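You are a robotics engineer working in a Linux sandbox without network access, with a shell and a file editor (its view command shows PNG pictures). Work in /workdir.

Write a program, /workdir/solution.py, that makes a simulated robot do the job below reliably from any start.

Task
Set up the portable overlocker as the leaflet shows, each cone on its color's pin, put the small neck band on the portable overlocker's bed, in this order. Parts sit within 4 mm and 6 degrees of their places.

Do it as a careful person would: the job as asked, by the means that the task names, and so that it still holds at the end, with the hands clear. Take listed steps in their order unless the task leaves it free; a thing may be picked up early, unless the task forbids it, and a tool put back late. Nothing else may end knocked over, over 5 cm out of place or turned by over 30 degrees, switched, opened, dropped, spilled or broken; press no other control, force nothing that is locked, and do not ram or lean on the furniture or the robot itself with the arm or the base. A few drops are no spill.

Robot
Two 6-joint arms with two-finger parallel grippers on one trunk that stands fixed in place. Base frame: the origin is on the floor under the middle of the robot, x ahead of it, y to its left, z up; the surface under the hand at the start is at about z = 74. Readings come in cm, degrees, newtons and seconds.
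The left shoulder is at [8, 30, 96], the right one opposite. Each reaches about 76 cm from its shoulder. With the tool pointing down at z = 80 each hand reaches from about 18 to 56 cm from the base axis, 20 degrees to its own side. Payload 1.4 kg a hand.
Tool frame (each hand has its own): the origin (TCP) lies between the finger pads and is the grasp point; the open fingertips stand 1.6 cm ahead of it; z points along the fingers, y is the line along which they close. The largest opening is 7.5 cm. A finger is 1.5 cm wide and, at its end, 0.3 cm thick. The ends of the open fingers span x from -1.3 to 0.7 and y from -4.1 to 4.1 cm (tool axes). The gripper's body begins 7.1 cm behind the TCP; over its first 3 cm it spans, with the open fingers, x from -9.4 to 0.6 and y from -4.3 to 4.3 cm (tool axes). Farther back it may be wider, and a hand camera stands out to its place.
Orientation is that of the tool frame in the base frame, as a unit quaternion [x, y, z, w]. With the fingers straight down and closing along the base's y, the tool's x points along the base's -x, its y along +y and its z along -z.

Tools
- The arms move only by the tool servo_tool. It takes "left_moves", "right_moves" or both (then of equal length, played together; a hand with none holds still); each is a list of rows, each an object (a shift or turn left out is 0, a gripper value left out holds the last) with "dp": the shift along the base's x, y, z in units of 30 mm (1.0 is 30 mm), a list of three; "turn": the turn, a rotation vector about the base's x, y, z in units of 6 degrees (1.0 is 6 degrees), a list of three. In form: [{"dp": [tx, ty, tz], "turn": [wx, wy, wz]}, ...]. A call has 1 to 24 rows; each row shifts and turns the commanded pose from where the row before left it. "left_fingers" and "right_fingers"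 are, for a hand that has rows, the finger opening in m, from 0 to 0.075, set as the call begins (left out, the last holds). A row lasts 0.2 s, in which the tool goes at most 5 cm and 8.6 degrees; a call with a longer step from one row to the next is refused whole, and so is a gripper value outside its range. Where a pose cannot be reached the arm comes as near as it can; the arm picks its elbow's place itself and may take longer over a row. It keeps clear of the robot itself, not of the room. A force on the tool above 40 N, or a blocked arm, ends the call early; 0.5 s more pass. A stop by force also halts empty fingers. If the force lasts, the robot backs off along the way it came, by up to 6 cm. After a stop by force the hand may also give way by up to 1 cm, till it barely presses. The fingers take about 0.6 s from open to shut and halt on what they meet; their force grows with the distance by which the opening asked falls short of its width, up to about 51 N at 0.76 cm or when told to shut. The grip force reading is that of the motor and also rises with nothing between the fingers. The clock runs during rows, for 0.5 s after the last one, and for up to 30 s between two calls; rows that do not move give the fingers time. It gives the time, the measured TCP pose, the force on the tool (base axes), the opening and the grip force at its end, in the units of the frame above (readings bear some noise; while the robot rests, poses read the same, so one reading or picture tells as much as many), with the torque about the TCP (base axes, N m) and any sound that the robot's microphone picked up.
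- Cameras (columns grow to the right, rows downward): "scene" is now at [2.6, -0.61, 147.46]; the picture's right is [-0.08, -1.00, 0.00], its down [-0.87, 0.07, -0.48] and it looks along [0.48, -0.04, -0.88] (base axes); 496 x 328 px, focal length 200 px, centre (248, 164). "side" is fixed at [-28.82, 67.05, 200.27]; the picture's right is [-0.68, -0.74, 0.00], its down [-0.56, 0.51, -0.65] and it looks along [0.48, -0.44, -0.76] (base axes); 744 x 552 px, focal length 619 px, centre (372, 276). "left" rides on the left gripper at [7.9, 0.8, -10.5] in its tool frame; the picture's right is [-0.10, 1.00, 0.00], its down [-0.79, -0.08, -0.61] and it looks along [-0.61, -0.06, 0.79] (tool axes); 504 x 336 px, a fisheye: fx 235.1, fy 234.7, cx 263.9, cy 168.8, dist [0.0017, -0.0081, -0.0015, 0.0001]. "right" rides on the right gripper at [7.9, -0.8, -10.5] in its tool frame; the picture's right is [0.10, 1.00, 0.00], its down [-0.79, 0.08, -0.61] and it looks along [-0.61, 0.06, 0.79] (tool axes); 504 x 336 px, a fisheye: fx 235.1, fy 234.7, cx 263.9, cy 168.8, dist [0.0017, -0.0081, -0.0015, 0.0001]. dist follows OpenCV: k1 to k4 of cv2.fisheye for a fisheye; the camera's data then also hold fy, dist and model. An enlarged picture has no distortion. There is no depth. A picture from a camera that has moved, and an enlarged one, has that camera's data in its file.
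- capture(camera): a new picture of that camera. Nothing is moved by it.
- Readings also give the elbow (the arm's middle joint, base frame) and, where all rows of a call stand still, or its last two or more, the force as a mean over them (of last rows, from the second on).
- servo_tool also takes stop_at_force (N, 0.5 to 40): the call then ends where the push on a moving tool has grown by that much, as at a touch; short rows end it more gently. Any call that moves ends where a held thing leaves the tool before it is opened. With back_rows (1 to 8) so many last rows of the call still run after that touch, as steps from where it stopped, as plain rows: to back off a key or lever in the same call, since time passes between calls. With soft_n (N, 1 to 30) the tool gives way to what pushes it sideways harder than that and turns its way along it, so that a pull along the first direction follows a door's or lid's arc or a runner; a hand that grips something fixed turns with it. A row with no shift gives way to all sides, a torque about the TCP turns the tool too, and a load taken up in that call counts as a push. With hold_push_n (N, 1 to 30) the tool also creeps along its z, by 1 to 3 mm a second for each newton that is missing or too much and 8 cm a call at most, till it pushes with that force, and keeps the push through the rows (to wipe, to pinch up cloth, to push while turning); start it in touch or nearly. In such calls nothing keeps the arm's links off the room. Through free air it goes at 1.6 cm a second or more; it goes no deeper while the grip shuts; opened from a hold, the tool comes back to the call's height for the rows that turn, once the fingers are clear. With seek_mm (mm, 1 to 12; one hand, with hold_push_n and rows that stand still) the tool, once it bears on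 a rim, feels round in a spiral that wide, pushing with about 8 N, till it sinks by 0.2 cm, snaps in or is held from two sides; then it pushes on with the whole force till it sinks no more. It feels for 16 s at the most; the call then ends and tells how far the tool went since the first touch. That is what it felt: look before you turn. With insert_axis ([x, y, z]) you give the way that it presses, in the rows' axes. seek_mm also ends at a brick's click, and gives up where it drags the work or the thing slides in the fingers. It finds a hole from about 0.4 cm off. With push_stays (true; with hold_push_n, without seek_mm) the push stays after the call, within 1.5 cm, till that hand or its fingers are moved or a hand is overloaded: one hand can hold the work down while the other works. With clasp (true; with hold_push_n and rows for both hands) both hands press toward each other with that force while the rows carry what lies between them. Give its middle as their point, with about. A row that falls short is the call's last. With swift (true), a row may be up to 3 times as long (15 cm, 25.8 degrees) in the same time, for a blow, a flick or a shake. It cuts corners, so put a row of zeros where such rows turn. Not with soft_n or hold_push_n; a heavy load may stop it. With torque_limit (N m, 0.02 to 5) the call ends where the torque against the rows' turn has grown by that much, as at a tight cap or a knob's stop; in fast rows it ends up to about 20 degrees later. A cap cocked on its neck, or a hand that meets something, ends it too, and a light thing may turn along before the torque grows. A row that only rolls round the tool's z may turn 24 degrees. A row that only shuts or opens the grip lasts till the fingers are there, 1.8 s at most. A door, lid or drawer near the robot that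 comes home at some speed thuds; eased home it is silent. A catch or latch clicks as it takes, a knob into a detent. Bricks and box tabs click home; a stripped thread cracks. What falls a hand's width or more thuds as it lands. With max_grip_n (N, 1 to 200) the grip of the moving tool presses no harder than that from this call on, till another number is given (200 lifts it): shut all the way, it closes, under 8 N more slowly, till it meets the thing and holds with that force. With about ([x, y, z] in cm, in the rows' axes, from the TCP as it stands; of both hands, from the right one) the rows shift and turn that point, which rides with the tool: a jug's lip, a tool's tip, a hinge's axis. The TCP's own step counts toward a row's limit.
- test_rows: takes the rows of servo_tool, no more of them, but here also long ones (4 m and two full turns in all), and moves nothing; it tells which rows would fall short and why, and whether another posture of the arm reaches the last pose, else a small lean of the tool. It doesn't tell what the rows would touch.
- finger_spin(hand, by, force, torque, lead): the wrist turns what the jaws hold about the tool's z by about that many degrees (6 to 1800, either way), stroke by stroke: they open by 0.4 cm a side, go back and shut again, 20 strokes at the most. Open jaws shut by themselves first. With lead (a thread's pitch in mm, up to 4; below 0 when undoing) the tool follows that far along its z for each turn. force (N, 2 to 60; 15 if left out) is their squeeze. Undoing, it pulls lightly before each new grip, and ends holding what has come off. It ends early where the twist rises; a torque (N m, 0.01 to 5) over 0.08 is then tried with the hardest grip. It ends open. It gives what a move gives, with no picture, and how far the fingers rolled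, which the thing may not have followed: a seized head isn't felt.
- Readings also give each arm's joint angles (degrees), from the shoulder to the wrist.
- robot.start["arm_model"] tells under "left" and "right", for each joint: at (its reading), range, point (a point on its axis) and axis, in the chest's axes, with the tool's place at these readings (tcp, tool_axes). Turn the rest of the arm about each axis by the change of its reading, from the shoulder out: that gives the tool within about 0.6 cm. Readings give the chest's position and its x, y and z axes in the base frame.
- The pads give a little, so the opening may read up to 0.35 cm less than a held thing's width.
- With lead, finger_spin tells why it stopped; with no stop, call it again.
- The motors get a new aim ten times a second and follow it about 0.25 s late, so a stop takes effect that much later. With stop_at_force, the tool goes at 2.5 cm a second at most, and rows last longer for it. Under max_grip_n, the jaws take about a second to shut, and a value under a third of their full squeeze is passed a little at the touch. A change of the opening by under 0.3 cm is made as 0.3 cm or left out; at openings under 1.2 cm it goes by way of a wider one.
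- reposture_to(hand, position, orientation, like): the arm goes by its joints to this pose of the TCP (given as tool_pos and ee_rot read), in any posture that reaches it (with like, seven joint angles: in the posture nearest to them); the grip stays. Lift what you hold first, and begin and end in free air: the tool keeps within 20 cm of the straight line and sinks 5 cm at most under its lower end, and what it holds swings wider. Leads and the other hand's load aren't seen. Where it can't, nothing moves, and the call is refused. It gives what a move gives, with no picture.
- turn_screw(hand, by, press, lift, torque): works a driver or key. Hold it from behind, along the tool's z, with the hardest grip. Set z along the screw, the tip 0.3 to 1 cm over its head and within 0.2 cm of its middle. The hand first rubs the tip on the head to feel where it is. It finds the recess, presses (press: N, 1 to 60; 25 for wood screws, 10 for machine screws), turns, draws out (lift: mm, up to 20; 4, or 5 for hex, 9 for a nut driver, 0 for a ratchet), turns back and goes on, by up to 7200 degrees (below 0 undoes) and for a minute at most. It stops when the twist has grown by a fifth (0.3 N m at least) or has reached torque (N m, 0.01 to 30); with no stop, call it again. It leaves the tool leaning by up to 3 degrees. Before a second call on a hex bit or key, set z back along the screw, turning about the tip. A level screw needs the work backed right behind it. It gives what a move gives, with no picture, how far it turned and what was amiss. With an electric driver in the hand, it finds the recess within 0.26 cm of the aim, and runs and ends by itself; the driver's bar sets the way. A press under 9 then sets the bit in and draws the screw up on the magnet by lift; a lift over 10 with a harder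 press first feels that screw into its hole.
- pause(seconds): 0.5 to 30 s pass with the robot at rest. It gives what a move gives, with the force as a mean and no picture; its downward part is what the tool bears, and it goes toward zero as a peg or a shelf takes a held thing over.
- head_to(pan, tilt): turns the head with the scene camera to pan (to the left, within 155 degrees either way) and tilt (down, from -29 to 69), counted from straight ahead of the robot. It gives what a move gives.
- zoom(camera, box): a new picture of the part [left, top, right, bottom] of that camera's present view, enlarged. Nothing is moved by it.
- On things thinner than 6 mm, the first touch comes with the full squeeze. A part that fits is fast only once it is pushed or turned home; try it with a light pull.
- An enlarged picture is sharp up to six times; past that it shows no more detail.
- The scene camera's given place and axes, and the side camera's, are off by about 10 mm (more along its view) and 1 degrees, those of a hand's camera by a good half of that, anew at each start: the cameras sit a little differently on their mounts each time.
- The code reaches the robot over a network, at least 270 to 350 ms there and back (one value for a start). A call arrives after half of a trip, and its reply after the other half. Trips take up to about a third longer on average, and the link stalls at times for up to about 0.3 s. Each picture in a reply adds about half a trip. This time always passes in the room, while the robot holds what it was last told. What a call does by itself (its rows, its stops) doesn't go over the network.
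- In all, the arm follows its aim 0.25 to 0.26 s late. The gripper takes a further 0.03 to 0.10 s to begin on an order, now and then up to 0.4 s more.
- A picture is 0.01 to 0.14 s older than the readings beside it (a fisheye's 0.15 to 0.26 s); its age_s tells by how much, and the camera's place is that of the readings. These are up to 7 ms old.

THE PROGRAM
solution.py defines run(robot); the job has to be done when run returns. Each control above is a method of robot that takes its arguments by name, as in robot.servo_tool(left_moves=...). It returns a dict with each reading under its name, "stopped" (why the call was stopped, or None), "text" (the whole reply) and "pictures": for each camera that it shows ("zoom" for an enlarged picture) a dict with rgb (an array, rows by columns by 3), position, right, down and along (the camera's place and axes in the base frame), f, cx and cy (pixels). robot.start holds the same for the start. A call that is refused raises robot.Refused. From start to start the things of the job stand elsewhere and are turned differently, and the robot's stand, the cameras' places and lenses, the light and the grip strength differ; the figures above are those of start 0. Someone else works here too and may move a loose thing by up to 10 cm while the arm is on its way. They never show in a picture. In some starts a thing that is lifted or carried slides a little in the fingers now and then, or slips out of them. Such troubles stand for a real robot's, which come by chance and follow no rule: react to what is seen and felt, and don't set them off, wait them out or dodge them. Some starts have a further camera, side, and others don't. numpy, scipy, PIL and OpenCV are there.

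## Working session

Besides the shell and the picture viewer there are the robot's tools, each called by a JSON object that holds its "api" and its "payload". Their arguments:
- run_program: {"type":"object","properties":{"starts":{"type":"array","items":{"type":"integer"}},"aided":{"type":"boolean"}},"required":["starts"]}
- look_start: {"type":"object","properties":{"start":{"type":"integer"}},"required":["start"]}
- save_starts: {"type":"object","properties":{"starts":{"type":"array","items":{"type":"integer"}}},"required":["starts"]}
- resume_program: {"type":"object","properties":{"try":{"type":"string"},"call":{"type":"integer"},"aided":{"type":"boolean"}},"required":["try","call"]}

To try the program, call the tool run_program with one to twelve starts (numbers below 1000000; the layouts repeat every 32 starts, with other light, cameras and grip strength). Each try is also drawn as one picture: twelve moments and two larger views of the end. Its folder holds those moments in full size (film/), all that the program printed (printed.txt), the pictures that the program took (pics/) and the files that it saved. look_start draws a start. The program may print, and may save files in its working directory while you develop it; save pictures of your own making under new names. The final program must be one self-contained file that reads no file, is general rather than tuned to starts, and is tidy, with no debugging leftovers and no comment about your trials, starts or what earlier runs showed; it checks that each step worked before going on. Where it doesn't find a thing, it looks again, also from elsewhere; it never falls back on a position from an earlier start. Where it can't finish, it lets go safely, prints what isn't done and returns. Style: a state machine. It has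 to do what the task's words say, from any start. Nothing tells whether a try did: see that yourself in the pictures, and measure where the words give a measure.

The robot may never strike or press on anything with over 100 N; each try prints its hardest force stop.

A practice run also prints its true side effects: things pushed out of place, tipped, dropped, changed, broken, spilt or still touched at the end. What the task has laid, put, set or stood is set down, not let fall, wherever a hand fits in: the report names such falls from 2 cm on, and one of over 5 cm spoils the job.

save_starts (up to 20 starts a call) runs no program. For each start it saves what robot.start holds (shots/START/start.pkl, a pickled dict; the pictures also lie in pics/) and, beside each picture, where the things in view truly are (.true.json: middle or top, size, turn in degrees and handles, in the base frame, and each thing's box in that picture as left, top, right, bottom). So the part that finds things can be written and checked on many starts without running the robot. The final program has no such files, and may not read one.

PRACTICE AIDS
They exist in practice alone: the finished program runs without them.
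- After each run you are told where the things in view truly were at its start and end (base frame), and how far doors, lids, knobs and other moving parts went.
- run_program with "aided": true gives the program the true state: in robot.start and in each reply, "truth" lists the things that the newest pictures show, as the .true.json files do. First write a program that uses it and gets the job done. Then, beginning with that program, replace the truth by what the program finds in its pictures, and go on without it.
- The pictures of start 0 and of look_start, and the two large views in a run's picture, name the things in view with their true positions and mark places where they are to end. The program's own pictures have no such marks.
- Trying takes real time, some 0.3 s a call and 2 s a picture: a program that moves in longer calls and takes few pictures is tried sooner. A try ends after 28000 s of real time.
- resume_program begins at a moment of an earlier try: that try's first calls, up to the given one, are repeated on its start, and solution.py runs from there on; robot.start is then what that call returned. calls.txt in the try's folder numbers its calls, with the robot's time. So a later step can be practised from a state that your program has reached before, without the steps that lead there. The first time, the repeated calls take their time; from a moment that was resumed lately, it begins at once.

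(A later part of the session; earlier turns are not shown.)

{"api": "run_program", "payload": {"starts": [109,110,111,112,113,114], "aided": true}}

```text
start 109: the program ran to its end; ended at 894 s after 500 calls; force stops 0; side effects: none; picture: runs/047_start109/film.png
truly, at the start (base frame, cm): cone holder middle [27.5, 32.8, 76.5], turned 90.0 degrees; thread cone middle [61.5, 28.6, 79.6], turned -153.0 degrees; cone holder middle [27.5, 24.2, 76.5], turned 90.0 degrees; thread cone middle [42.5, 33.0, 80.4], turned 90.0 degrees; cone holder middle [35.1, 37.0, 76.3], turned -147.0 degrees; thread cone middle [52.5, 28.7, 80.4], turned -84.0 degrees; cone holder middle [34.5, 24.2, 76.5], turned 90.0 degrees; thread cone middle [42.5, 24.0, 80.4], turned 90.0 degrees; thread tree middle [51.8, -41.9, 89.0], turned 7.0 degrees; bed extension middle [50.0, -27.1, 78.4], turned -83.0 degrees; trim catcher middle [51.0, -35.2, 76.8], turned 7.0 degrees; small neck band middle [31.5, -29.3, 74.2], its own corners [[28.0, -37.2, 74.1], [34.6, -37.3, 74.1], [34.9, -37.2, 74.2], [28.3, -37.2, 74.3]], 55% lying open; portable overlocker's bed top [31.7, -3.3, 83.5], turned 0.0 degrees; cone board middle [40.0, 28.5, 75.1], turned -90.0 degrees; fittings board middle [50.9, -34.2, 76.0], turned -83.0 degrees; grey cardigan middle [54.5, 50.9, 76.8], its own corners (two of the hem, then the upper outer ends) [[55.3, 58.3, 74.3], [61.5, 43.0, 74.3], [54.4, 45.4, 74.5], [48.8, 51.1, 74.2]], the middle of its top edge [60.3, 53.6, 74.2], 16% lying open
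truly, at the end (base frame, cm): cone holder middle [30.5, 13.6, 79.2], turned 45.0 degrees; thread cone middle [30.6, 13.5, 83.5], turned 178.0 degrees; cone holder middle [37.6, 13.7, 79.2], turned 89.0 degrees; thread cone middle [37.6, 13.7, 83.5], turned 55.0 degrees; cone holder middle [55.0, 13.7, 79.2], turned 149.0 degrees; thread cone middle [48.0, 13.7, 83.5], turned -97.0 degrees; cone holder middle [48.0, 13.7, 79.2], turned 81.0 degrees; thread cone middle [55.1, 13.6, 83.5], turned 76.0 degrees; thread tree middle [43.1, 14.3, 91.7], turned 0.0 degrees; bed extension middle [29.6, -3.2, 79.8], turned 0.0 degrees; trim catcher middle [52.4, -16.1, 77.2], turned -180.0 degrees; small neck band middle [31.1, -3.8, 84.1], its own corners [[27.2, -11.4, 83.6], [33.8, -11.6, 83.6], [34.2, -11.5, 83.7], [27.5, -11.5, 83.8]], 52% lying open; portable overlocker's bed top [31.7, -3.3, 83.5], turned 0.0 degrees
all done
real 539s, cpu 79s, 500 calls, 423 MB

start 110: the program ran to its end; ended at 319 s after 126 calls; force stops 4, the hardest at 52 N; side effects: ps table is still touched; picture: runs/047_start110/film.png
truly, at the start (base frame, cm): cone holder middle [22.5, 27.8, 76.5], turned 90.0 degrees; thread cone middle [46.5, 19.0, 80.4], turned 90.0 degrees; cone holder middle [22.5, 19.2, 76.5], turned 90.0 degrees; thread cone middle [44.0, 39.3, 77.4], turned -2.0 degrees; cone holder middle [35.3, 36.5, 75.7], turned -31.0 degrees; thread cone middle [56.9, 22.7, 79.6], turned -139.0 degrees; cone holder middle [29.5, 19.2, 76.5], turned 90.0 degrees; thread cone middle [37.3, 22.9, 80.4], turned 135.0 degrees; thread tree middle [47.6, -45.7, 89.0], turned 7.0 degrees; bed extension middle [45.9, -30.8, 78.4], turned -83.0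 degrees; trim catcher middle [46.9, -39.0, 76.8], turned 7.0 degrees; small neck band middle [26.5, -34.3, 74.2], its own corners [[23.0, -42.2, 74.1], [29.6, -42.3, 74.1], [29.9, -42.2, 74.2], [23.3, -42.2, 74.3]], 55% lying open; portable overlocker's bed top [26.7, -8.3, 83.5], turned 0.0 degrees; cone board middle [35.0, 23.5, 75.1], turned -90.0 degrees; orange shorts middle [47.5, -59.5, 78.2], its own corners (two of the hem, then the upper outer ends) [[42.7, -56.7, 74.1], [46.1, -65.1, 74.1], [51.3, -61.9, 74.4], [51.2, -57.0, 74.1]], the middle of its top edge [54.9, -57.5, 74.2], 19% lying open; grey cardigan middle [49.4, 46.1, 76.6], its own corners (two of the hem, then the upper outer ends) [[50.3, 53.3, 74.3], [56.5, 38.0, 74.3], [49.2, 40.6, 74.5], [43.9, 46.2, 74.3]], the middle of its top edge [55.4, 48.6, 74.2], 16% lying open
truly, at the end (base frame, cm): cone holder middle [22.5, 27.8, 76.5], turned 90.0 degrees; thread cone middle [46.5, 19.0, 80.4], turned 90.0 degrees; cone holder middle [22.5, 19.2, 76.5], turned 90.0 degrees; thread cone middle [44.0, 39.3, 77.4], turned -2.0 degrees; cone holder middle [35.3, 36.5, 75.7], turned -31.0 degrees; thread cone middle [56.9, 22.7, 79.6], turned -139.0 degrees; cone holder middle [29.5, 19.2, 76.5], turned 90.0 degrees; thread cone middle [37.3, 22.9, 80.4], turned 135.0 degrees; thread tree middle [47.6, -45.7, 89.0], turned 7.0 degrees; bed extension middle [19.0, -9.1, 78.4], turned -1.0 degrees; trim catcher middle [46.9, -39.0, 76.8], turned 7.0 degrees; small neck band middle [26.5, -34.3, 74.2], its own corners [[23.0, -42.2, 74.1], [29.6, -42.3, 74.1], [29.9, -42.2, 74.2], [23.3, -42.2, 74.3]], 55% lying open; portable overlocker's bed top [26.7, -8.3, 83.5], turned 0.0 degrees
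setback: the right arm did not arrive
setback: the right arm did not arrive
setback: the right arm did not arrive
setback: the right arm did not arrive
setback: no place to put the bed extension down
setback: no place to put the bed extension down
setback: no place to put the bed extension down
not done: bed extension, trim catcher, cone holder, cone holder, cone holder, cone holder, blue cone, green cone, red cone, yellow cone, thread tree, neck band
real 250s, cpu 82s, 126 calls, 443 MB

start 111: the program ran to its end; ended at 885 s after 536 calls; force stops 0; side effects: none; picture: runs/047_start111/film.png
truly, at the start (base frame, cm): cone holder middle [32.5, 37.8, 76.5], turned 90.0 degrees; thread cone middle [65.2, 30.8, 79.6], turned -55.0 degrees; cone holder middle [32.5, 29.2, 76.5], turned 90.0 degrees; thread cone middle [47.5, 38.0, 80.4], turned 90.0 degrees; cone holder middle [39.5, 37.8, 76.5], turned 90.0 degrees; thread cone middle [56.5, 38.0, 80.4], turned 90.0 degrees; cone holder middle [39.5, 29.2, 76.5], turned 90.0 degrees; thread cone middle [48.9, 28.4, 80.4], turned 17.0 degrees; thread tree middle [56.9, -35.6, 89.0], turned -7.0 degrees; bed extension middle [58.7, -20.7, 78.4], turned -97.0 degrees; trim catcher middle [57.7, -28.9, 76.8], turned -7.0 degrees; small neck band middle [36.5, -24.3, 74.2], its own corners [[33.0, -32.2, 74.1], [39.6, -32.3, 74.1], [39.9, -32.2, 74.2], [33.3, -32.2, 74.3]], 55% lying open; portable overlocker's bed top [36.7, 1.7, 83.5], turned 0.0 degrees; fittings board middle [57.8, -27.9, 76.0], turned -97.0 degrees; orange shorts middle [57.5, -49.5, 78.2], its own corners (two of the hem, then the upper outer ends) [[52.7, -46.7, 74.1], [56.1, -55.1, 74.1], [61.3, -51.9, 74.4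], [61.2, -47.0, 74.1]], the middle of its top edge [64.9, -47.5, 74.2], 19% lying open; cone board middle [45.0, 33.5, 75.1], turned -90.0 degrees
truly, at the end (base frame, cm): cone holder middle [42.6, 18.7, 79.2], turned 50.0 degrees; thread cone middle [35.7, 18.6, 83.5], turned -75.0 degrees; cone holder middle [35.5, 18.7, 79.2], turned 69.0 degrees; thread cone middle [42.5, 18.6, 83.5], turned 53.0 degrees; cone holder middle [60.0, 18.7, 79.2], turned 64.0 degrees; thread cone middle [53.1, 18.6, 83.5], turned 69.0 degrees; cone holder middle [53.0, 18.7, 79.2], turned 76.0 degrees; thread cone middle [60.1, 18.6, 83.5], turned 7.0 degrees; thread tree middle [47.1, 18.6, 91.7], turned 0.0 degrees; bed extension middle [34.5, 1.8, 79.8], turned 0.0 degrees; trim catcher middle [57.4, -11.0, 77.2], turned 0.0 degrees; small neck band middle [37.4, 1.2, 84.3], its own corners [[33.4, -5.9, 83.6], [40.0, -6.5, 83.6], [39.0, -6.8, 83.7], [32.5, -5.6, 83.7]], 52% lying open; portable overlocker's bed top [36.7, 1.7, 83.5], turned 0.0 degrees
all done
real 550s, cpu 78s, 536 calls, 416 MB

start 112: the program ran to its end; ended at 424 s after 178 calls; force stops 4, the hardest at 52 N; side effects: none; picture: runs/047_start112/film.png
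truly, at the start (base frame, cm): cone holder middle [28.1, 33.5, 76.5], turned 89.0 degrees; thread cone middle [52.0, 24.3, 80.4], turned 89.0 degrees; cone holder middle [28.0, 24.9, 76.5], turned 89.0 degrees; thread cone middle [47.3, 35.5, 80.4], turned 49.0 degrees; cone holder middle [35.1, 38.1, 76.2], turned 60.0 degrees; thread cone middle [63.4, 39.0, 76.3], turned 128.0 degrees; cone holder middle [35.0, 24.8, 76.5], turned 89.0 degrees; thread cone middle [43.0, 24.5, 80.4], turned 89.0 degrees; thread tree middle [52.4, -41.4, 89.0], turned -2.0 degrees; bed extension middle [52.8, -26.5, 78.4], turned -92.0 degrees; trim catcher middle [52.6, -34.7, 76.8], turned -2.0 degrees; small neck band middle [31.5, -29.3, 74.2], its own corners [[28.0, -37.2, 74.1], [34.6, -37.3, 74.1], [34.9, -37.2, 74.2], [28.3, -37.2, 74.3]], 55% lying open; portable overlocker's bed top [31.5, -1.8, 83.5], turned -1.0 degrees; cone board middle [40.5, 29.0, 75.1], turned -91.0 degrees; fittings board middle [52.6, -33.7, 76.0], turned -92.0 degrees; grey cardigan middle [54.5, 50.9, 76.8], its own corners (two of the hem, then the upper outer ends) [[55.3, 58.3, 74.3], [61.5, 43.0, 74.3], [54.4, 45.4, 74.5], [48.8, 51.1, 74.2]], the middle of its top edge [60.3, 53.6, 74.2], 16% lying open
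truly, at the end (base frame, cm): cone holder middle [28.1, 33.5, 76.5], turned 89.0 degrees; thread cone middle [52.0, 24.3, 80.4], turned 89.0 degrees; cone holder middle [28.0, 24.9, 76.5], turned 89.0 degrees; thread cone middle [47.3, 35.5, 80.4], turned 49.0 degrees; cone holder middle [35.1, 38.1, 76.2], turned 60.0 degrees; thread cone middle [63.4, 39.0, 76.3], turned 128.0 degrees; cone holder middle [35.0, 24.8, 76.5], turned 89.0 degrees; thread cone middle [43.0, 24.5, 80.4], turned 89.0 degrees; thread tree middle [55.1, -42.5, 89.0], turned 4.0 degrees; bed extension middle [31.1, -42.0, 77.6], turned -91.0 degrees; trim catcher middle [54.1, -35.6, 76.8], turned 4.0 degrees; small neck band middle [31.5, -29.3, 74.2], its own corners [[28.0, -37.2, 74.1], [34.6, -37.3, 74.1], [34.9, -37.2, 74.2], [28.3, -37.2, 74.3]], 55% lying open; portable overlocker's bed top [31.5, -1.8, 83.5], turned -1.0 degrees
setback: the right arm did not arrive
setback: the right arm did not arrive
setback: the right arm did not arrive
setback: the right arm did not arrive
setback: the right arm did not arrive
not done: bed extension, trim catcher, cone holder, cone holder, cone holder, cone holder, blue cone, green cone, red cone, yellow cone, thread tree, neck band
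real 295s, cpu 86s, 178 calls, 442 MB

start 113: the program ran to its end; ended at 944 s after 569 calls; force stops 0; side effects: none; picture: runs/047_start113/film.png
truly, at the start (base frame, cm): cone holder middle [27.5, 32.8, 76.5], turned 90.0 degrees; thread cone middle [51.5, 24.0, 80.4], turned 90.0 degrees; cone holder middle [27.5, 24.2, 76.5], turned 90.0 degrees; thread cone middle [44.2, 32.7, 80.4], turned 92.0 degrees; cone holder middle [34.5, 32.8, 76.5], turned 90.0 degrees; thread cone middle [61.6, 25.5, 79.6], turned 144.0 degrees; cone holder middle [34.5, 24.2, 76.5], turned 90.0 degrees; thread cone middle [42.5, 24.0, 80.4], turned 90.0 degrees; thread tree middle [51.7, -40.2, 89.0], turned -9.0 degrees; bed extension middle [54.1, -25.5, 78.4], turned -99.0 degrees; trim catcher middle [52.8, -33.6, 76.8], turned -9.0 degrees; small neck band middle [31.5, -29.3, 74.2], its own corners [[28.0, -37.2, 74.1], [34.6, -37.3, 74.1], [34.9, -37.2, 74.2], [28.3, -37.2, 74.3]], 55% lying open; portable overlocker's bed top [31.7, -3.3, 83.5], turned 0.0 degrees; cone board middle [40.0, 28.5, 75.1], turned -90.0 degrees; fittings board middle [52.9, -32.6, 76.0], turned -99.0 degrees; grey cardigan middle [54.5, 50.9, 76.8], its own corners (two of the hem, then the upper outer ends) [[55.3, 58.3, 74.3], [61.5, 43.0, 74.3], [54.4, 45.4, 74.5], [48.8, 51.1, 74.2]], the middle of its top edge [60.3, 53.6, 74.2], 16% lying open
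truly, at the end (base frame, cm): cone holder middle [30.6, 13.7, 79.2], turned 95.0 degrees; thread cone middle [30.5, 13.6, 83.5], turned 60.0 degrees; cone holder middle [37.6, 13.7, 79.2], turned 100.0 degrees; thread cone middle [37.6, 13.6, 83.5], turned 62.0 degrees; cone holder middle [48.0, 13.7, 79.2], turned 66.0 degrees; thread cone middle [48.2, 13.6, 83.5], turned 133.0 degrees; cone holder middle [54.9, 13.7, 79.2], turned 81.0 degrees; thread cone middle [55.1, 13.7, 83.5], turned 81.0 degrees; thread tree middle [42.2, 13.7, 91.7], turned 0.0 degrees; bed extension middle [29.5, -3.2, 79.8], turned 0.0 degrees; trim catcher middle [52.4, -16.2, 77.2], turned 180.0 degrees; small neck band middle [33.1, -3.8, 83.9], its own corners [[28.0, -11.1, 83.6], [34.5, -12.2, 83.6], [37.1, -11.3, 83.6], [30.5, -11.6, 83.8]], 60% lying open; portable overlocker's bed top [31.7, -3.3, 83.5], turned 0.0 degrees
all done
real 594s, cpu 85s, 569 calls, 424 MB

start 114: the program ran to its end; ended at 998 s after 603 calls; force stops 0; side effects: none; picture: runs/047_start114/film.png
truly, at the start (base frame, cm): cone holder middle [32.5, 27.8, 76.5], turned 90.0 degrees; thread cone middle [66.5, 21.8, 79.6], turned 111.0 degrees; cone holder middle [32.5, 19.2, 76.5], turned 90.0 degrees; thread cone middle [47.5, 28.0, 80.4], turned 90.0 degrees; cone holder middle [46.9, 36.0, 75.7], turned -3.0 degrees; thread cone middle [54.7, 29.6, 80.4], turned 97.0 degrees; cone holder middle [39.5, 19.2, 76.5], turned 90.0 degrees; thread cone middle [47.5, 19.0, 80.4], turned 90.0 degrees; thread tree middle [58.9, -44.6, 89.0], turned -1.0 degrees; bed extension middle [59.0, -29.7, 78.4], turned -91.0 degrees; trim catcher middle [58.9, -37.9, 76.8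], turned -1.0 degrees; small neck band middle [36.5, -34.3, 74.2], its own corners [[33.0, -42.2, 74.1], [39.6, -42.3, 74.1], [39.9, -42.2, 74.2], [33.3, -42.2, 74.3]], 55% lying open; portable overlocker's bed top [36.7, -8.3, 83.5], turned 0.0 degrees; cone board middle [45.0, 23.5, 75.1], turned -90.0 degrees; grey cardigan middle [59.5, 45.9, 76.8], its own corners (two of the hem, then the upper outer ends) [[60.3, 53.3, 74.3], [66.5, 38.0, 74.3], [59.4, 40.4, 74.5], [53.8, 46.1, 74.2]], the middle of its top edge [65.3, 48.6, 74.2], 16% lying open; orange shorts middle [57.5, -59.5, 78.2], its own corners (two of the hem, then the upper outer ends) [[52.7, -56.7, 74.1], [56.1, -65.1, 74.1], [61.3, -61.9, 74.4], [61.2, -57.0, 74.1]], the middle of its top edge [64.9, -57.5, 74.2], 19% lying open
truly, at the end (base frame, cm): cone holder middle [35.5, 8.7, 79.2], turned 71.0 degrees; thread cone middle [35.6, 8.8, 83.5], turned 82.0 degrees; cone holder middle [42.5, 8.6, 79.2], turned 89.0 degrees; thread cone middle [42.5, 8.5, 83.5], turned 56.0 degrees; cone holder middle [60.0, 8.7, 79.2], turned 27.0 degrees; thread cone middle [53.1, 8.6, 83.5], turned 79.0 degrees; cone holder middle [53.0, 8.7, 79.2], turned 82.0 degrees; thread cone middle [60.0, 8.6, 83.5], turned 83.0 degrees; thread tree middle [47.7, 8.7, 91.7], turned 0.0 degrees; bed extension middle [34.7, -8.2, 79.8], turned 0.0 degrees; trim catcher middle [57.4, -20.9, 77.2], turned 0.0 degrees; small neck band middle [37.0, -7.6, 84.2], its own corners [[42.9, -1.9, 83.6], [36.7, 0.5, 83.6], [32.4, -0.5, 83.6], [38.9, 0.4, 83.7]], 57% lying open; portable overlocker's bed top [36.7, -8.3, 83.5], turned 0.0 degrees
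all done
real 618s, cpu 89s, 603 calls, 420 MB
```

```bash
cd /workdir && cat src/j_bench.py src/l_job.py
```

```text
# --------------------------------------------------------------------------- what is known of the bench

PARKED = np.array([0, -20, 61, 69, 0, 0.0])
HEAD_POSES = ((0, 55), (20, 50), (-20, 50))
SURE = 0.6  # the likeness from which on a sighting is trusted
FIELD = [(x, y, z) for x, z in ((17, TABLE_TOP), (80, TABLE_TOP), (66, TABLE_TOP + 29)) for y in (-80, 80)]


def other_sides(point, places):
    """A taste for near viewpoints that show the point aslant, and from other sides than these places do."""
    def taste(joints, eyes):
        views = unit(eyes - point)
        alike = sum(ramp(views @ unit(place - point), 0.6, 0.95) for place in places)
        return 6 * alike + 2 * ramp(views[:, 2], 0.6, 0.95) + np.linalg.norm(eyes - point, axis=1) / 12
    return taste


class Part:
    """A thing of the job: loose, in an arm's hand at its grip, or in its seat on the machine."""

    def __init__(self, name, kind):
        self.name, self.kind, self.pose = name, kind, None
        self.arm = self.grasp = self.grip = self.seat = None
        self.score, self.seen_close, self.last_pose = 0.0, False, None
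        self.handled = self.ambiguous = self.examined = False

    def lose(self):
        self.last_pose = self.pose or self.last_pose
        self.pose = self.arm = self.grasp = self.grip = self.seat = None
        self.examined = False

    @property
    def body(self):
        return self.kind.body.at(self.pose)

    @property
    def middle(self):
        return self.pose(self.kind.middle)

    @property
    def mark(self):
        return self.pose(self.kind.mark)

    def ride(self):
        """Moves the part to where the hand has it now."""
        self.pose = self.arm.tool @ self.grip

    def sits_at(self, goal):
        """Whether the part, as it was last seen, is at the goal with all its feet down."""
        kind = self.kind
        miss, feet = goal.local(self.middle) - kind.middle, kind.skin[kind.skin[:, 2] < 1]
        turn = max(self.pose.tilt, 0 if kind.round else abs(wrap(self.pose.yaw - goal.yaw, 180)))
        rises = (goal.local(self.pose(feet)) - feet)[:, 2]
        return norm(miss[:2]) < 0.45 + 0.03 * kind.middle[2] and turn < 6 and max(abs(rises.max()), np.ptp(rises)) < 0.67


class Bench:
    """The table with all on it, as the cameras show it."""

    def __init__(self, robot, parts):
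        self.rig, self.parts = Rig(robot), parts
        self.machine = self.table = self.block = None
        self.heaps, self.low_heaps, self.bare = [], [], None
        self.room = Body([Box((0, 130), (-130, 130), (60, TABLE_TOP)), Box((-9, 15.5), (-45, 45), (60, 84)),
                          Lathe(-5.5, 0, [(4.5, 80), (4.5, 160)])])
        self.generator = np.random.default_rng(0)
        self.heaps_yield = False
        self.dead_ends = 0  # searches for a way that have failed in a row
        self.orderly = None  # the impression of the last survey before the step in hand
        self.mistakes = []  # kinds and places of faint sightings that a close look did not bear out

    def things(self, without=None):
        """The parts and the tree's block."""
        bodies = [part.body for part in self.parts if part.pose and part is not without]
        in_block = self.block and without and without.pose and norm(without.pose.p[:2] - self.block.pose.p[:2]) < 1.5
        return bodies + ([self.block] if self.block and not in_block else [])

    def scenery(self, without=None):
        heaps = self.low_heaps if self.heaps_yield else self.heaps
        return [self.room, *([self.machine] if self.machine else []), *self.things(without), *heaps]

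    def obstacles(self, arm, without=None):
        other = self.rig.other(arm)
        return self.scenery(without) + [other.body(other.joints, other.opening)]

    def load(self, arm):
        return next((part for part in self.parts if part.arm is arm), None)

    # ----- moving through free space

    def travel_to(self, arm, joints, speed=3.2):
        """Takes the arm round all obstacles to a posture."""
        held = self.load(arm)
        course = Course(arm, arm.joints, joints, arm.opening, self.obstacles(arm, held), held and held.grip(held.kind.skin))
        path = course.find(self.generator, PATH_MARGIN / (1 + self.dead_ends)) if course.end_gaps[1] > -0.3 else None
        self.dead_ends = self.dead_ends + 1 if path is None else 0
        if path is None:
            raise Setback('no free way for the %s arm' % arm.name)
        arrived = arm.follow(path, speed)
        if held:
            held.ride()
        if not arrived:
            raise Setback('the %s arm did not arrive' % arm.name)

    def go(self, arm, tool):
        self.travel_to(arm, arm.posture_for(tool))

    def unfold(self, arm):
        """Draws the hand back and up before anything is known of the table."""
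        arm.fingers(3.0)
        foot = arm_base(arm.side) * [1, 1, 0]
        arm.glide(Pose(foot + 24 * unit((arm.tool.p - foot) * [1, 1, 0]) + max(arm.tool.p[2], 91) * Z, arm.tool.R), 2.5)
        arm.glide(arm.tool.shifted(12 * Z), 2.5)
        if not arm.follow([arm.joints, np.r_[arm.joints[0], PARKED[1:]], PARKED], 3.2):
            raise Setback('the %s arm did not get clear of the table' % arm.name)

    def park(self, arm):
        if travel(arm.joints, PARKED) > 3:
            self.travel_to(arm, PARKED)

    # ----- the scene camera

    def survey(self, between_steps):
        """Finds the machine, the loose parts and what else is on the table."""
        picture = self.rig.panorama(FIELD)
        self.locate_machine(picture)
        if self.table is None:
            self.table = table_in(picture)
            (_, far), (right, left) = self.table
            self.room = Body(self.room.shapes + [Box((-60, 130), (right - 30, right), (0, 200)),
                                                 Box((30, 130), (left + 5, left + 30), (0, 200)),
                                                 Box((far, far + 30), (-130, 130), (0, 200)),
                                                 Box((far - 25, far), (-130, 130), (119, 200))])
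        for part in self.parts:
            if part.pose and not (part.seat or part.arm or part.examined):
                score, pose = sight(picture, part.kind, part.pose, [self.machine, *self.things(part)])
                part.seen_close = False
                if score < max(0.65 * part.score, 0.3):
                    part.lose()
                elif norm(pose(part.kind.middle) - part.middle) > 0.8:
                    part.pose = pose
        impression = Impression(picture)
        self.locate_lost(picture, self.orderly and impression.changes(self.orderly))
        if self.orderly is None or between_steps:
            self.orderly = impression
        area = self.unexplained(picture)
        blobs = clutter_in(picture, self.table, area)
        self.heaps, self.low_heaps = ([heap_over(picture, pixels, slope) for pixels in blobs] for slope in (2.2, 0.5))
        fallen = [part.body for part in self.parts if part.pose and part.kind.boxy and part.pose.tilt > 45]
        self.bare = BareTable(picture, self.table, area, np.any([picture.silhouette(body, 9) for body in fallen], axis=0))
        return picture

    def locate_machine(self, picture):
        """Finds the machine; the first time, its standing level on the table tells how the camera sits."""
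        body = self.machine or Body(machine_shapes())
        fit = self.machine and fit_pose(body, [picture], spread(0.3, 0.4), self.things(), body.pose(MACHINE_MIDDLE), False)
        if not fit or fit.quality < 0.6:
            fit = find_machine(picture, body)
            if not fit or fit.quality < 0.45:
                raise Setback('the overlocker is not in sight')
            fit = fit_pose(body.at(fit.pose), [picture], spread(0.7, 1), pivot=fit.pose(MACHINE_MIDDLE), search=False)
        level = upright(np.r_[fit.pose(MACHINE_MIDDLE)[:2], TABLE_TOP + MACHINE_MIDDLE[2]], fit.pose.yaw) @ Pose(-MACHINE_MIDDLE)
        if not self.machine:
            picture.pose = level @ fit.pose.inv() @ picture.pose
            self.rig.askew = picture.given.inv() @ picture.pose
        if not self.machine or norm(level.p - body.pose.p) > 0.4 or abs(wrap(level.yaw - body.pose.yaw)) > 0.8:
            self.machine = body.at(level)
        for part in self.parts:
            if part.seat:
                part.pose = self.machine.pose @ part.seat

    def head_look(self, point):
        """A close-up of the scene camera, placed by the machine in it as far as that shows."""
        picture = self.rig.close_up(point)
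        fit = fit_pose(self.machine, [picture], spread(0.1, 0.15), self.things(), point, False)
        if fit.quality > 0.4:
            picture.pose = self.machine.pose @ fit.pose.inv() @ picture.pose
        return picture

    def unexplained(self, picture, without=None):
        known = [self.machine, *self.things(without), *picture.blockers]
        return ~np.any([picture.silhouette(body, 3) for body in known], axis=0)

    def locate_lost(self, picture, changed=None):
        """Searches what is unexplained or changed in the picture for the parts whose places are not known."""
        for kind in dict.fromkeys(part.kind for part in self.parts if not part.pose):
            lost = [part for part in self.parts if part.kind is kind and not part.pose]
            fallen, area = any(part.handled for part in lost), self.unexplained(picture)
            found = sightings(picture, kind, self.table, area if changed is None else area | changed,
                              [self.machine, *self.things()], len(lost), fallen)
            if fallen and changed is not None:
                found = [(score * (1 if changed[picture.silhouette(kind.body.at(pose))].sum() > 50 else 0.6), pose) for score, pose in found]
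            for score, pose in sorted(found, key=lambda result: -result[0]):
                taken = [part.middle for part in self.parts if part.pose]
                taken += [place for other, place in self.mistakes if other is kind and score < SURE]
                if lost and score > 0.33 and all(norm(pose(kind.middle) - place) > 3 for place in taken):
                    part = lost.pop()
                    part.pose, part.score, part.seen_close, part.ambiguous = pose, score, False, kind.boxy and part.handled
                    if kind.stand and pose.tilt < 10 and pose.p[2] < TABLE_TOP + 2:
                        self.block = Body(kind.stand, pose)

    def doubt_place(self, part):
        """Forgets where a part was thought to be, after a close look did not show it there."""
        if part.score < SURE:
            self.mistakes.append((part.kind, part.middle))
        part.lose()

    # ----- the hands' cameras

    def viewpoint(self, arm, points, distances, taste=None, without=None):
        """A posture from which the arm's camera sees the points from such a distance, or None."""
        draw, count = self.generator, 2000
        R = about(2, draw.uniform(-130, 130, count)) @ about(1, -draw.uniform(0, 85, count)) @ POINTING_DOWN
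        R = R @ about(2, draw.normal(0, 20, count))
        eyes = points.mean(0) - draw.uniform(*distances, (count, 1)) * (R @ arm.mount.R @ unit([0, -0.33, 1]))
        joints, room = arm.joints_to(eyes - R @ arm.mount.p, R)
        eyes, joints = eyes[room > 10], joints[room > 10]
        costs = travel(joints, arm.joints) / 60 + (joints[:, 4] / 80) ** 2 + (taste(joints, eyes) if taste else 0)
        best, order = (np.inf, None), np.argsort(costs)[:300]
        if len(order):
            order = order[arm.clearance(joints[order], arm.opening, self.obstacles(arm)) >= FAR - 0.01]
        blockers = self.obstacles(arm, without)[1:]
        for k in order[:60]:
            if costs[k] < best[0]:
                hidden = np.any([body.hides(points, eyes[k]) for body in blockers], axis=0).mean()
                if hidden < 0.7 and costs[k] + 5 * hidden < best[0]:
                    best = costs[k] + 5 * hidden, joints[k]
        return best[1]

    def hand_look(self, arm):
        """A picture of the hand's camera, placed by the machine in it as far as that shows; a surprise takes a second one."""
        expected, known, held = arm.tool, (arm.errors, arm.doubt), self.load(arm)
        for _ in range(2):
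            arm.errors, arm.doubt = known
            picture = arm.picture()
            arm.learn(picture, self.machine, self.things())
            if norm(arm.tool.p - expected.p) < 0.45:
                break
        if held:
            held.ride()
        return picture

    def look_at(self, points, distances, taste=None, without=None):
        """A picture of the points from a free hand that is brought there for it, or None."""
        for arm in sorted(self.rig.arms, key=lambda arm: -arm.side * points[:, 1].mean()):
            if not self.load(arm):
                self.park(self.rig.other(arm))
                joints = self.viewpoint(arm, points, distances, taste, without)
                if joints is not None:
                    self.travel_to(arm, joints)
                    return self.hand_look(arm)
        return None

    def search(self, part):
        """Looks down on the table piece by piece, from where the part was last; tells if it turned up."""
        lost = [other for other in self.parts if other.kind is part.kind and not other.pose]
        start = part.last_pose.p if part.last_pose else self.machine.pose.p + 20 * X
        rows = np.arange(self.table[0, 0] + 9, self.table[0, 0] + 50, 17)
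        spots = np.array(list(product(rows, np.linspace(*self.table[1] + [12, -12], 6), [TABLE_TOP + 3])))
        for spot in sorted(spots, key=lambda spot: norm(spot - start)):
            points = spot + 6 * np.array([X, Y, -X, -Y])
            picture = self.look_at(points, (28, 42), lambda joints, eyes: -4 * unit(eyes - spot)[:, 2])
            if picture:
                self.locate_lost(picture)
            if any(other.pose for other in lost):
                return True
        return False

    def examine(self, part):
        """Finds from several sides how a fallen box lies, since one view of it may deceive."""
        kind, spot, others = part.kind, part.middle, [self.machine, *self.things(part)]
        pictures, guesses = [self.head_look(spot)], [part.pose]
        for _ in range(2):
            taste = other_sides(spot, [picture.pose.p for picture in pictures])
            picture = self.look_at(part.pose(kind.skin[:12]), (30, 42), taste, part)
            if picture:
                pictures.append(picture)
                found = sightings(picture, kind, self.table, self.unexplained(picture, part), others, 2, True)
                guesses += [pose for _, pose in found if norm(pose(kind.middle) - spot) < 15][:3]

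        def fitted(pose):
            pose = fit_pose(kind.body.at(pose), pictures, spread(1.2, 6), others, pose(kind.middle)).pose
            fits = (fit_pose(kind.body.at(pose), [picture], spread(0.4, 1), others, pose(kind.middle)) for picture in pictures)
< truncated lines 286-319 >
...         self.travel_to(arm, joints)
            picture = arm.picture()
            whites.append(picture.white)
            if len(mounts) < 3:
                mounts.append(arm.find_mount(picture))
                arm.mount = max(mounts, key=lambda m: m[0])[1]
                arm.place(picture)
            good += arm.learn(picture, self.machine, self.things()) > 0.5
            if good == 6:
                arm.white, arm.calibrated = np.median(whites, 0), True
                return
        raise Setback('the %s camera does not find the machine' % arm.name)

    def refit(self, part, pictures, covariance, search=True, widen=False):
        """Fits a part to the pictures, if asked with wider doubt while the fit is poor; tells how well its outline agreed."""
        covariance, others = part.kind.unspun(covariance, part.pose), [self.machine, *self.things(part)]
        fit = fit_pose(part.body, pictures, covariance, others, part.middle, search, True)
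        for width, poor in ((3, 0.65), (7, 0.45)):
            if widen and fit.quality < poor:
                wider = fit_pose(part.body, pictures, width ** 2 * covariance, others, part.middle, True, True)
                if wider.quality > fit.quality + 0.1 and wider.agreed > fit.agreed:
                    fit = wider
        if fit.quality > 0.25:
            part.pose = upright(fit.pose.p, fit.pose.yaw) if part.kind.soft else fit.pose
            if part.arm:
                part.grip = part.arm.tool.inv() @ part.pose
        return fit.quality

    def table_stops(self, part):
        """Poses in which the part may be put down on bare table near where it is."""
        kind, stops = part.kind, []
        for rest in kind.rests + kind.leans if kind.round or part.pose.tilt > 45 else kind.rests[:1]:
            girth = norm(np.sort(np.ptp(rest(kind.skin), axis=0))[1:]) / 2
            for R in kind.turnings(rest, 30):
                outline, margin = (np.zeros((1, 3)), girth + 1.5) if kind.round else ((kind.skin - kind.middle) @ R.T, 1.5)
                stops += [Pose(point + rest.p - R @ kind.middle * (X + Y), R) for point in self.bare.spots(outline, margin, part.middle)]
        return [] if kind.stand else stops

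    def air_stops(self, part):
        """Poses in free air between the arms, where one may hand the part to the other."""
        kind, stops = part.kind, []
        for x, y, R in product((27, 34), (-20, -8, 4, 16), kind.turnings(kind.rests[0], 30)):
            poses = (Pose((x, y, TABLE_TOP + height) - R @ kind.middle, R) for height in (23, 29, 35))
            stops += islice((pose for pose in poses if self.room_for(part, pose) >= FAR), 1)
        return stops

    def room_for(self, part, pose):
        """How far the part at this pose would be from all else."""
        gaps = np.full(len(part.kind.skin), FAR)
        for body in self.scenery(part):
            body.limit(pose(part.kind.skin), gaps)
        return gaps.min()


# --------------------------------------------------------------------------- the job

class Step:
    """A part of this kind goes to its seat, a pose in the machine's frame.

    It meets its guide mouth above the seat, and is let go at most drop above the seat.
    A witness helps where the hand's own camera cannot tell well enough where the part is.
    Where no hand can bring it in level, it may go in at one of its leans, which are poses in the seat's frame.
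    """

    def __init__(self, name, kind, seat, mouth, drop=0.0, witness=None, leans=()):
        self.name, self.kind, self.seat = name, kind, seat
        self.mouth, self.drop, self.witness, self.leans = mouth, drop, witness, [Pose(), *leans]
        self.rise = mouth - drop + 1.8  # so far over where it is let go, the part is clear of its guide
        self.part, self.setbacks = None, 0


def leaflet():
    """The stages of the job in their order; within a stage the order is free."""
    holder = holder_kind()
    on_end = [Pose(4.2 * end * X, spin(40 * end * Y)) @ Pose(-5.2 * end * X) for end in (1, -1)]
    return [
        [Step('bed extension', extension_kind(), upright((-13.1, -17, BASE_TOP), 90), 1.4, 1.4, Witness.HEAD)],
        [Step('trim catcher', catcher_kind(), Pose((9.74, -29.74, 1.2)), 1.05, witness=Witness.HEAD, leans=on_end)],
        [Step('cone holder', holder, Pose((x, 0, PLATE_TOP)), 7.5) for x in PINS.values()],
        [Step(colour + ' cone', cone_kind(colour), Pose((x, 0, 3.9)), 7.1) for colour, x in PINS.items()],
        [Step('thread tree', tree_kind(), Pose((0, 0, PLATE_TOP)), 3.2, witness=Witness.HAND)],
        [Step('neck band', band_kind(), upright((-11, -17, BED_TOP), 90), 3.0)]]


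State = Enum('State', 'START SURVEY CALIBRATE EXAMINE PLAN SEARCH APPROACH GRASP CARRY SEAT SET_DOWN HAND_OVER '
                      'CHECK RECOVER PUT_AWAY GIVE_UP END')
SETBACKS_A_STEP = 10


class Job:
    """The state machine; each state has a method that does its work and returns the next state."""

    def __init__(self, robot):
        self.robot, self.stages = robot, leaflet()
        self.steps = [step for stage in self.stages for step in stage]
        self.hands = Hands(robot, [Part(step.name, step.kind) for step in self.steps])
        self.arms = self.hands.rig.arms
        self.step, self.part, self.leg, self.hold, self.lean = self.steps[0], None, None, None, Pose()
        self.setbacks_in_hand = 0

    def run(self):
        state = State.START
        while state is not State.END:
            try:
                state = getattr(self, state.name.lower())()
            except (Setback, self.robot.Refused) as trouble:
                print('setback:', trouble)
                self.step.setbacks += 1
                state = State.RECOVER if self.step.setbacks < SETBACKS_A_STEP + 5 else State.END
        undone = [step.name for step in self.steps if not step.part]
        print('not done: ' + ', '.join(undone) if undone else 'all done')

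    @property
    def goal(self):
        return self.hands.machine.pose @ self.step.seat

    @property
    def held(self):
        return next((part for part in self.hands.parts if part.arm), None)

    def start(self):
        for arm in self.arms:
            self.hands.unfold(arm)
        return State.SURVEY

    def survey(self):
        if not self.hands.machine:
            pan, tilt = HEAD_POSES[self.step.setbacks % len(HEAD_POSES)]
            self.hands.rig.call('head_to', pan=pan, tilt=tilt)
        for arm in self.arms:
            self.hands.park(arm)
        self.hands.survey(self.step.part is not None)
        if all(step.part for step in self.steps):
            return State.END
        return State.PLAN if all(arm.calibrated for arm in self.arms) else State.CALIBRATE

    def calibrate(self):
        for arm in self.arms[::-1]:
            if not arm.calibrated:
                self.hands.calibrate(arm)
                self.hands.park(arm)
        return State.PLAN

    def plan(self):
        """Chooses the next step of the present stage, a part for it, and the first leg of its way."""
        hands = self.hands
        if self.step.setbacks > SETBACKS_A_STEP + 1 and not self.step.part:
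            raise Setback('the %s has taken too many attempts' % self.step.name)
        for self.part in hands.parts:
            if self.part.pose and self.part.ambiguous and not self.held:
                return State.EXAMINE
        steps = next(todo for stage in self.stages for todo in [[step for step in stage if not step.part]] if todo)
        busy = [self.held] if self.held else [part for part in hands.parts if part.seen_close and part.pose and not part.seat]
        for self.lean, hands.heaps_yield, self.step in product(steps[0].leans, (False, True), steps):
            parts = [part for part in busy or hands.parts if part.kind is self.step.kind and part.pose and not part.seat]
            for self.part in sorted(parts, key=lambda part: -part.pose.p[0]):
                self.leg = self.planner().plan(hands.table_stops(self.part), hands.air_stops(self.part))
                if self.leg:
                    return State.CARRY if self.part.arm else State.APPROACH
        for self.step, self.part in product(steps, hands.parts):
            if self.part.kind is self.step.kind and not self.part.pose and not busy:
                return State.SEARCH
        self.step = steps[0]
        for part in hands.parts:
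            if part.kind is self.step.kind and part.pose and not (part.seat or part.arm) and part.score < SURE:
                hands.doubt_place(part)
        raise Setback('no way to bring the %s to its place' % self.step.name)

    def planner(self):
        part, step = self.part, self.step
        held = part.arm and Hold(part.arm, part.grasp.at(part.grip.inv()), None, 0.0)
        return Planner(self.arms, part.kind, part.pose, self.goal.shifted(step.drop * Z) @ self.lean, step.rise,
                       self.hands.scenery(part), held)

    def search(self):
        if not self.hands.search(self.part):
            self.step.setbacks += 3
            raise Setback('the %s is nowhere to be seen' % self.part.name)
        return State.PLAN

    def examine(self):
        self.hands.examine(self.part)
        return State.SURVEY

    def approach(self):
        hands, part, leg = self.hands, self.part, self.leg
        hands.park(hands.rig.other(leg.arm))
        self.hold = part.pose.inv() @ leg.pick.tool
        as_planned = hands.approach(part, leg.arm, leg.grasp, leg.pick)
        return State.CHECK if part.sits_at(self.goal) else State.GRASP if as_planned else State.PLAN

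    def grasp(self):
        hands, part, leg = self.hands, self.part, self.leg
        hands.close_in(part, leg.arm, self.hold, leg.pick.way, leg.grasp.opening < leg.grasp.width + 0.5)
        hands.grip(part, leg.arm, leg.grasp, self.hold)
        self.setbacks_in_hand = 0
        hands.lift(part, part.kind.lift)
        hands.see_held(part, search=True)
        return State.CARRY

    def carry(self):
        hands, part, leg = self.hands, self.part, self.leg
        hands.park(hands.rig.other(leg.arm))
        rise = self.step.rise if leg.final else 0 if leg.taker else part.kind.lift
        hands.go(leg.arm, hands.tool_for(part, leg.target.shifted(rise * Z), leg.place.tool))
        hands.see_held(part, search=True)
        if leg.final:
            return State.SEAT
        self.step.setbacks += 1
        return State.HAND_OVER if leg.taker else State.SET_DOWN

    def seat(self):
        hands, part = self.hands, self.part
        if part.kind.soft:
            hands.put_down(part, self.goal)
        else:
            hands.insert(part, self.step, self.goal @ self.lean)
        if self.step.drop:
            hands.drop_in(part, self.goal)
        elif self.lean.tilt > 10:
            hands.tip_in(part, self.goal)
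        hands.let_go(part, self.leg.arm, self.leg.place.way)
        return State.CHECK

    def check(self):
        """Looks whether the part is in its place; one that is not will be taken anew."""
        hands, part = self.hands, self.part
        part.seen_close, part.score = False, 0.0
        if not (hands.check_cloth(part, self.leg.arm) if part.kind.soft else hands.check_seat(part, self.leg.arm, self.goal)):
            raise Setback('the %s is not in its place' % part.name)
        self.step.part, part.seat, part.pose = part, self.step.seat, self.goal
        for arm in self.arms:
            arm.disfavour = 0.0
        return State.SURVEY

    def set_down(self):
        self.hands.put_down(self.part, self.leg.target)
        self.hands.let_go(self.part, self.leg.arm, self.leg.place.way)
        self.part.pose = self.part.kind.settled(self.part.pose)
        if not self.part.kind.boxy:
            self.part.lose()
        return State.SURVEY

    def hand_over(self):
        hands, part, giver, taker = self.hands, self.part, self.leg.arm, self.leg.taker
        hold, opening = self.leg.target.inv() @ taker.site.tool, part.grasp.opening
        if not part.kind.round and (part.pose.R.T @ self.leg.target.R)[0, 0] < 0:
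            hold = Pose(R=spin(180 * Z)) @ hold
        part.seen_close = False
        hands.approach(part, taker.arm, taker.grasp, taker.site)
        hands.close_in(part, taker.arm, hold, taker.site.way)
        hands.grip(part, taker.arm, taker.grasp, hold)
        giver.fingers(opening)
        giver.exit, taker.arm.exit = giver.tool.shifted(self.leg.place.way), None
        hands.withdraw(giver)
        hands.see_held(part, search=True)
        hands.park(giver)
        return State.PLAN

    def recover(self):
        """Takes stock after a setback: a part that fell is lost, and one that keeps making trouble is put away."""
        if self.held:
            self.hands.rig.call('pause', seconds=1.0)
            if self.held.arm.opening < SHUT:
                self.held.lose()
        for arm in sorted(self.arms, key=lambda arm: self.hands.load(arm) is not None):
            self.hands.withdraw(arm)
        if self.leg:
            self.leg.grasp.cost += 0.3
            self.leg.arm.disfavour += 0.15
        self.setbacks_in_hand += 1
        spent = self.step.setbacks >= SETBACKS_A_STEP
        if self.held and (spent or self.setbacks_in_hand > 1) and self.step.setbacks < SETBACKS_A_STEP + 2:
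            return State.PUT_AWAY
        return State.GIVE_UP if spent else State.PLAN if self.held else State.SURVEY

    def put_away(self):
        """Sets the held part down on the table, or back into its stand, so that it can be taken anew."""
        hands, part = self.hands, self.held
        self.part = part
        hands.park(hands.rig.other(part.arm))
        in_stand = [hands.block.pose] if part.kind.stand else []
        for stop in in_stand + sorted(hands.table_stops(part), key=lambda stop: stop.tilt // 10):
            planner = self.planner()
            site = best_site(part.arm, part.kind, planner.held.grasp, stop, part.kind.lift,
                             [body for body in planner.obstacles if body is not hands.block or stop not in in_stand])
            if site:
                hands.go(part.arm, site.tool.shifted(part.kind.lift * Z))
                if stop in in_stand:
                    hands.insert(part, self.step, stop)
                else:
                    hands.put_down(part, stop)
                hands.let_go(part, part.arm, site.way)
                part.lose()
                return State.RECOVER
        raise Setback('no place to put the %s down' % part.name)

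    def give_up(self):
        """Lowers what is still held till it rests, lets go, and takes the arms away."""
        part = self.held
        if part:
            part.arm.creep(min(part.pose(part.kind.skin)[:, 2]) - TABLE_TOP, 2)
            self.hands.let_go(part, part.arm, APPROACH * unit(Z - part.arm.tool.R[:, 2]))
        for arm in self.arms:
            self.hands.park(arm)
        return State.END


def run(robot):
    Job(robot).run()
```

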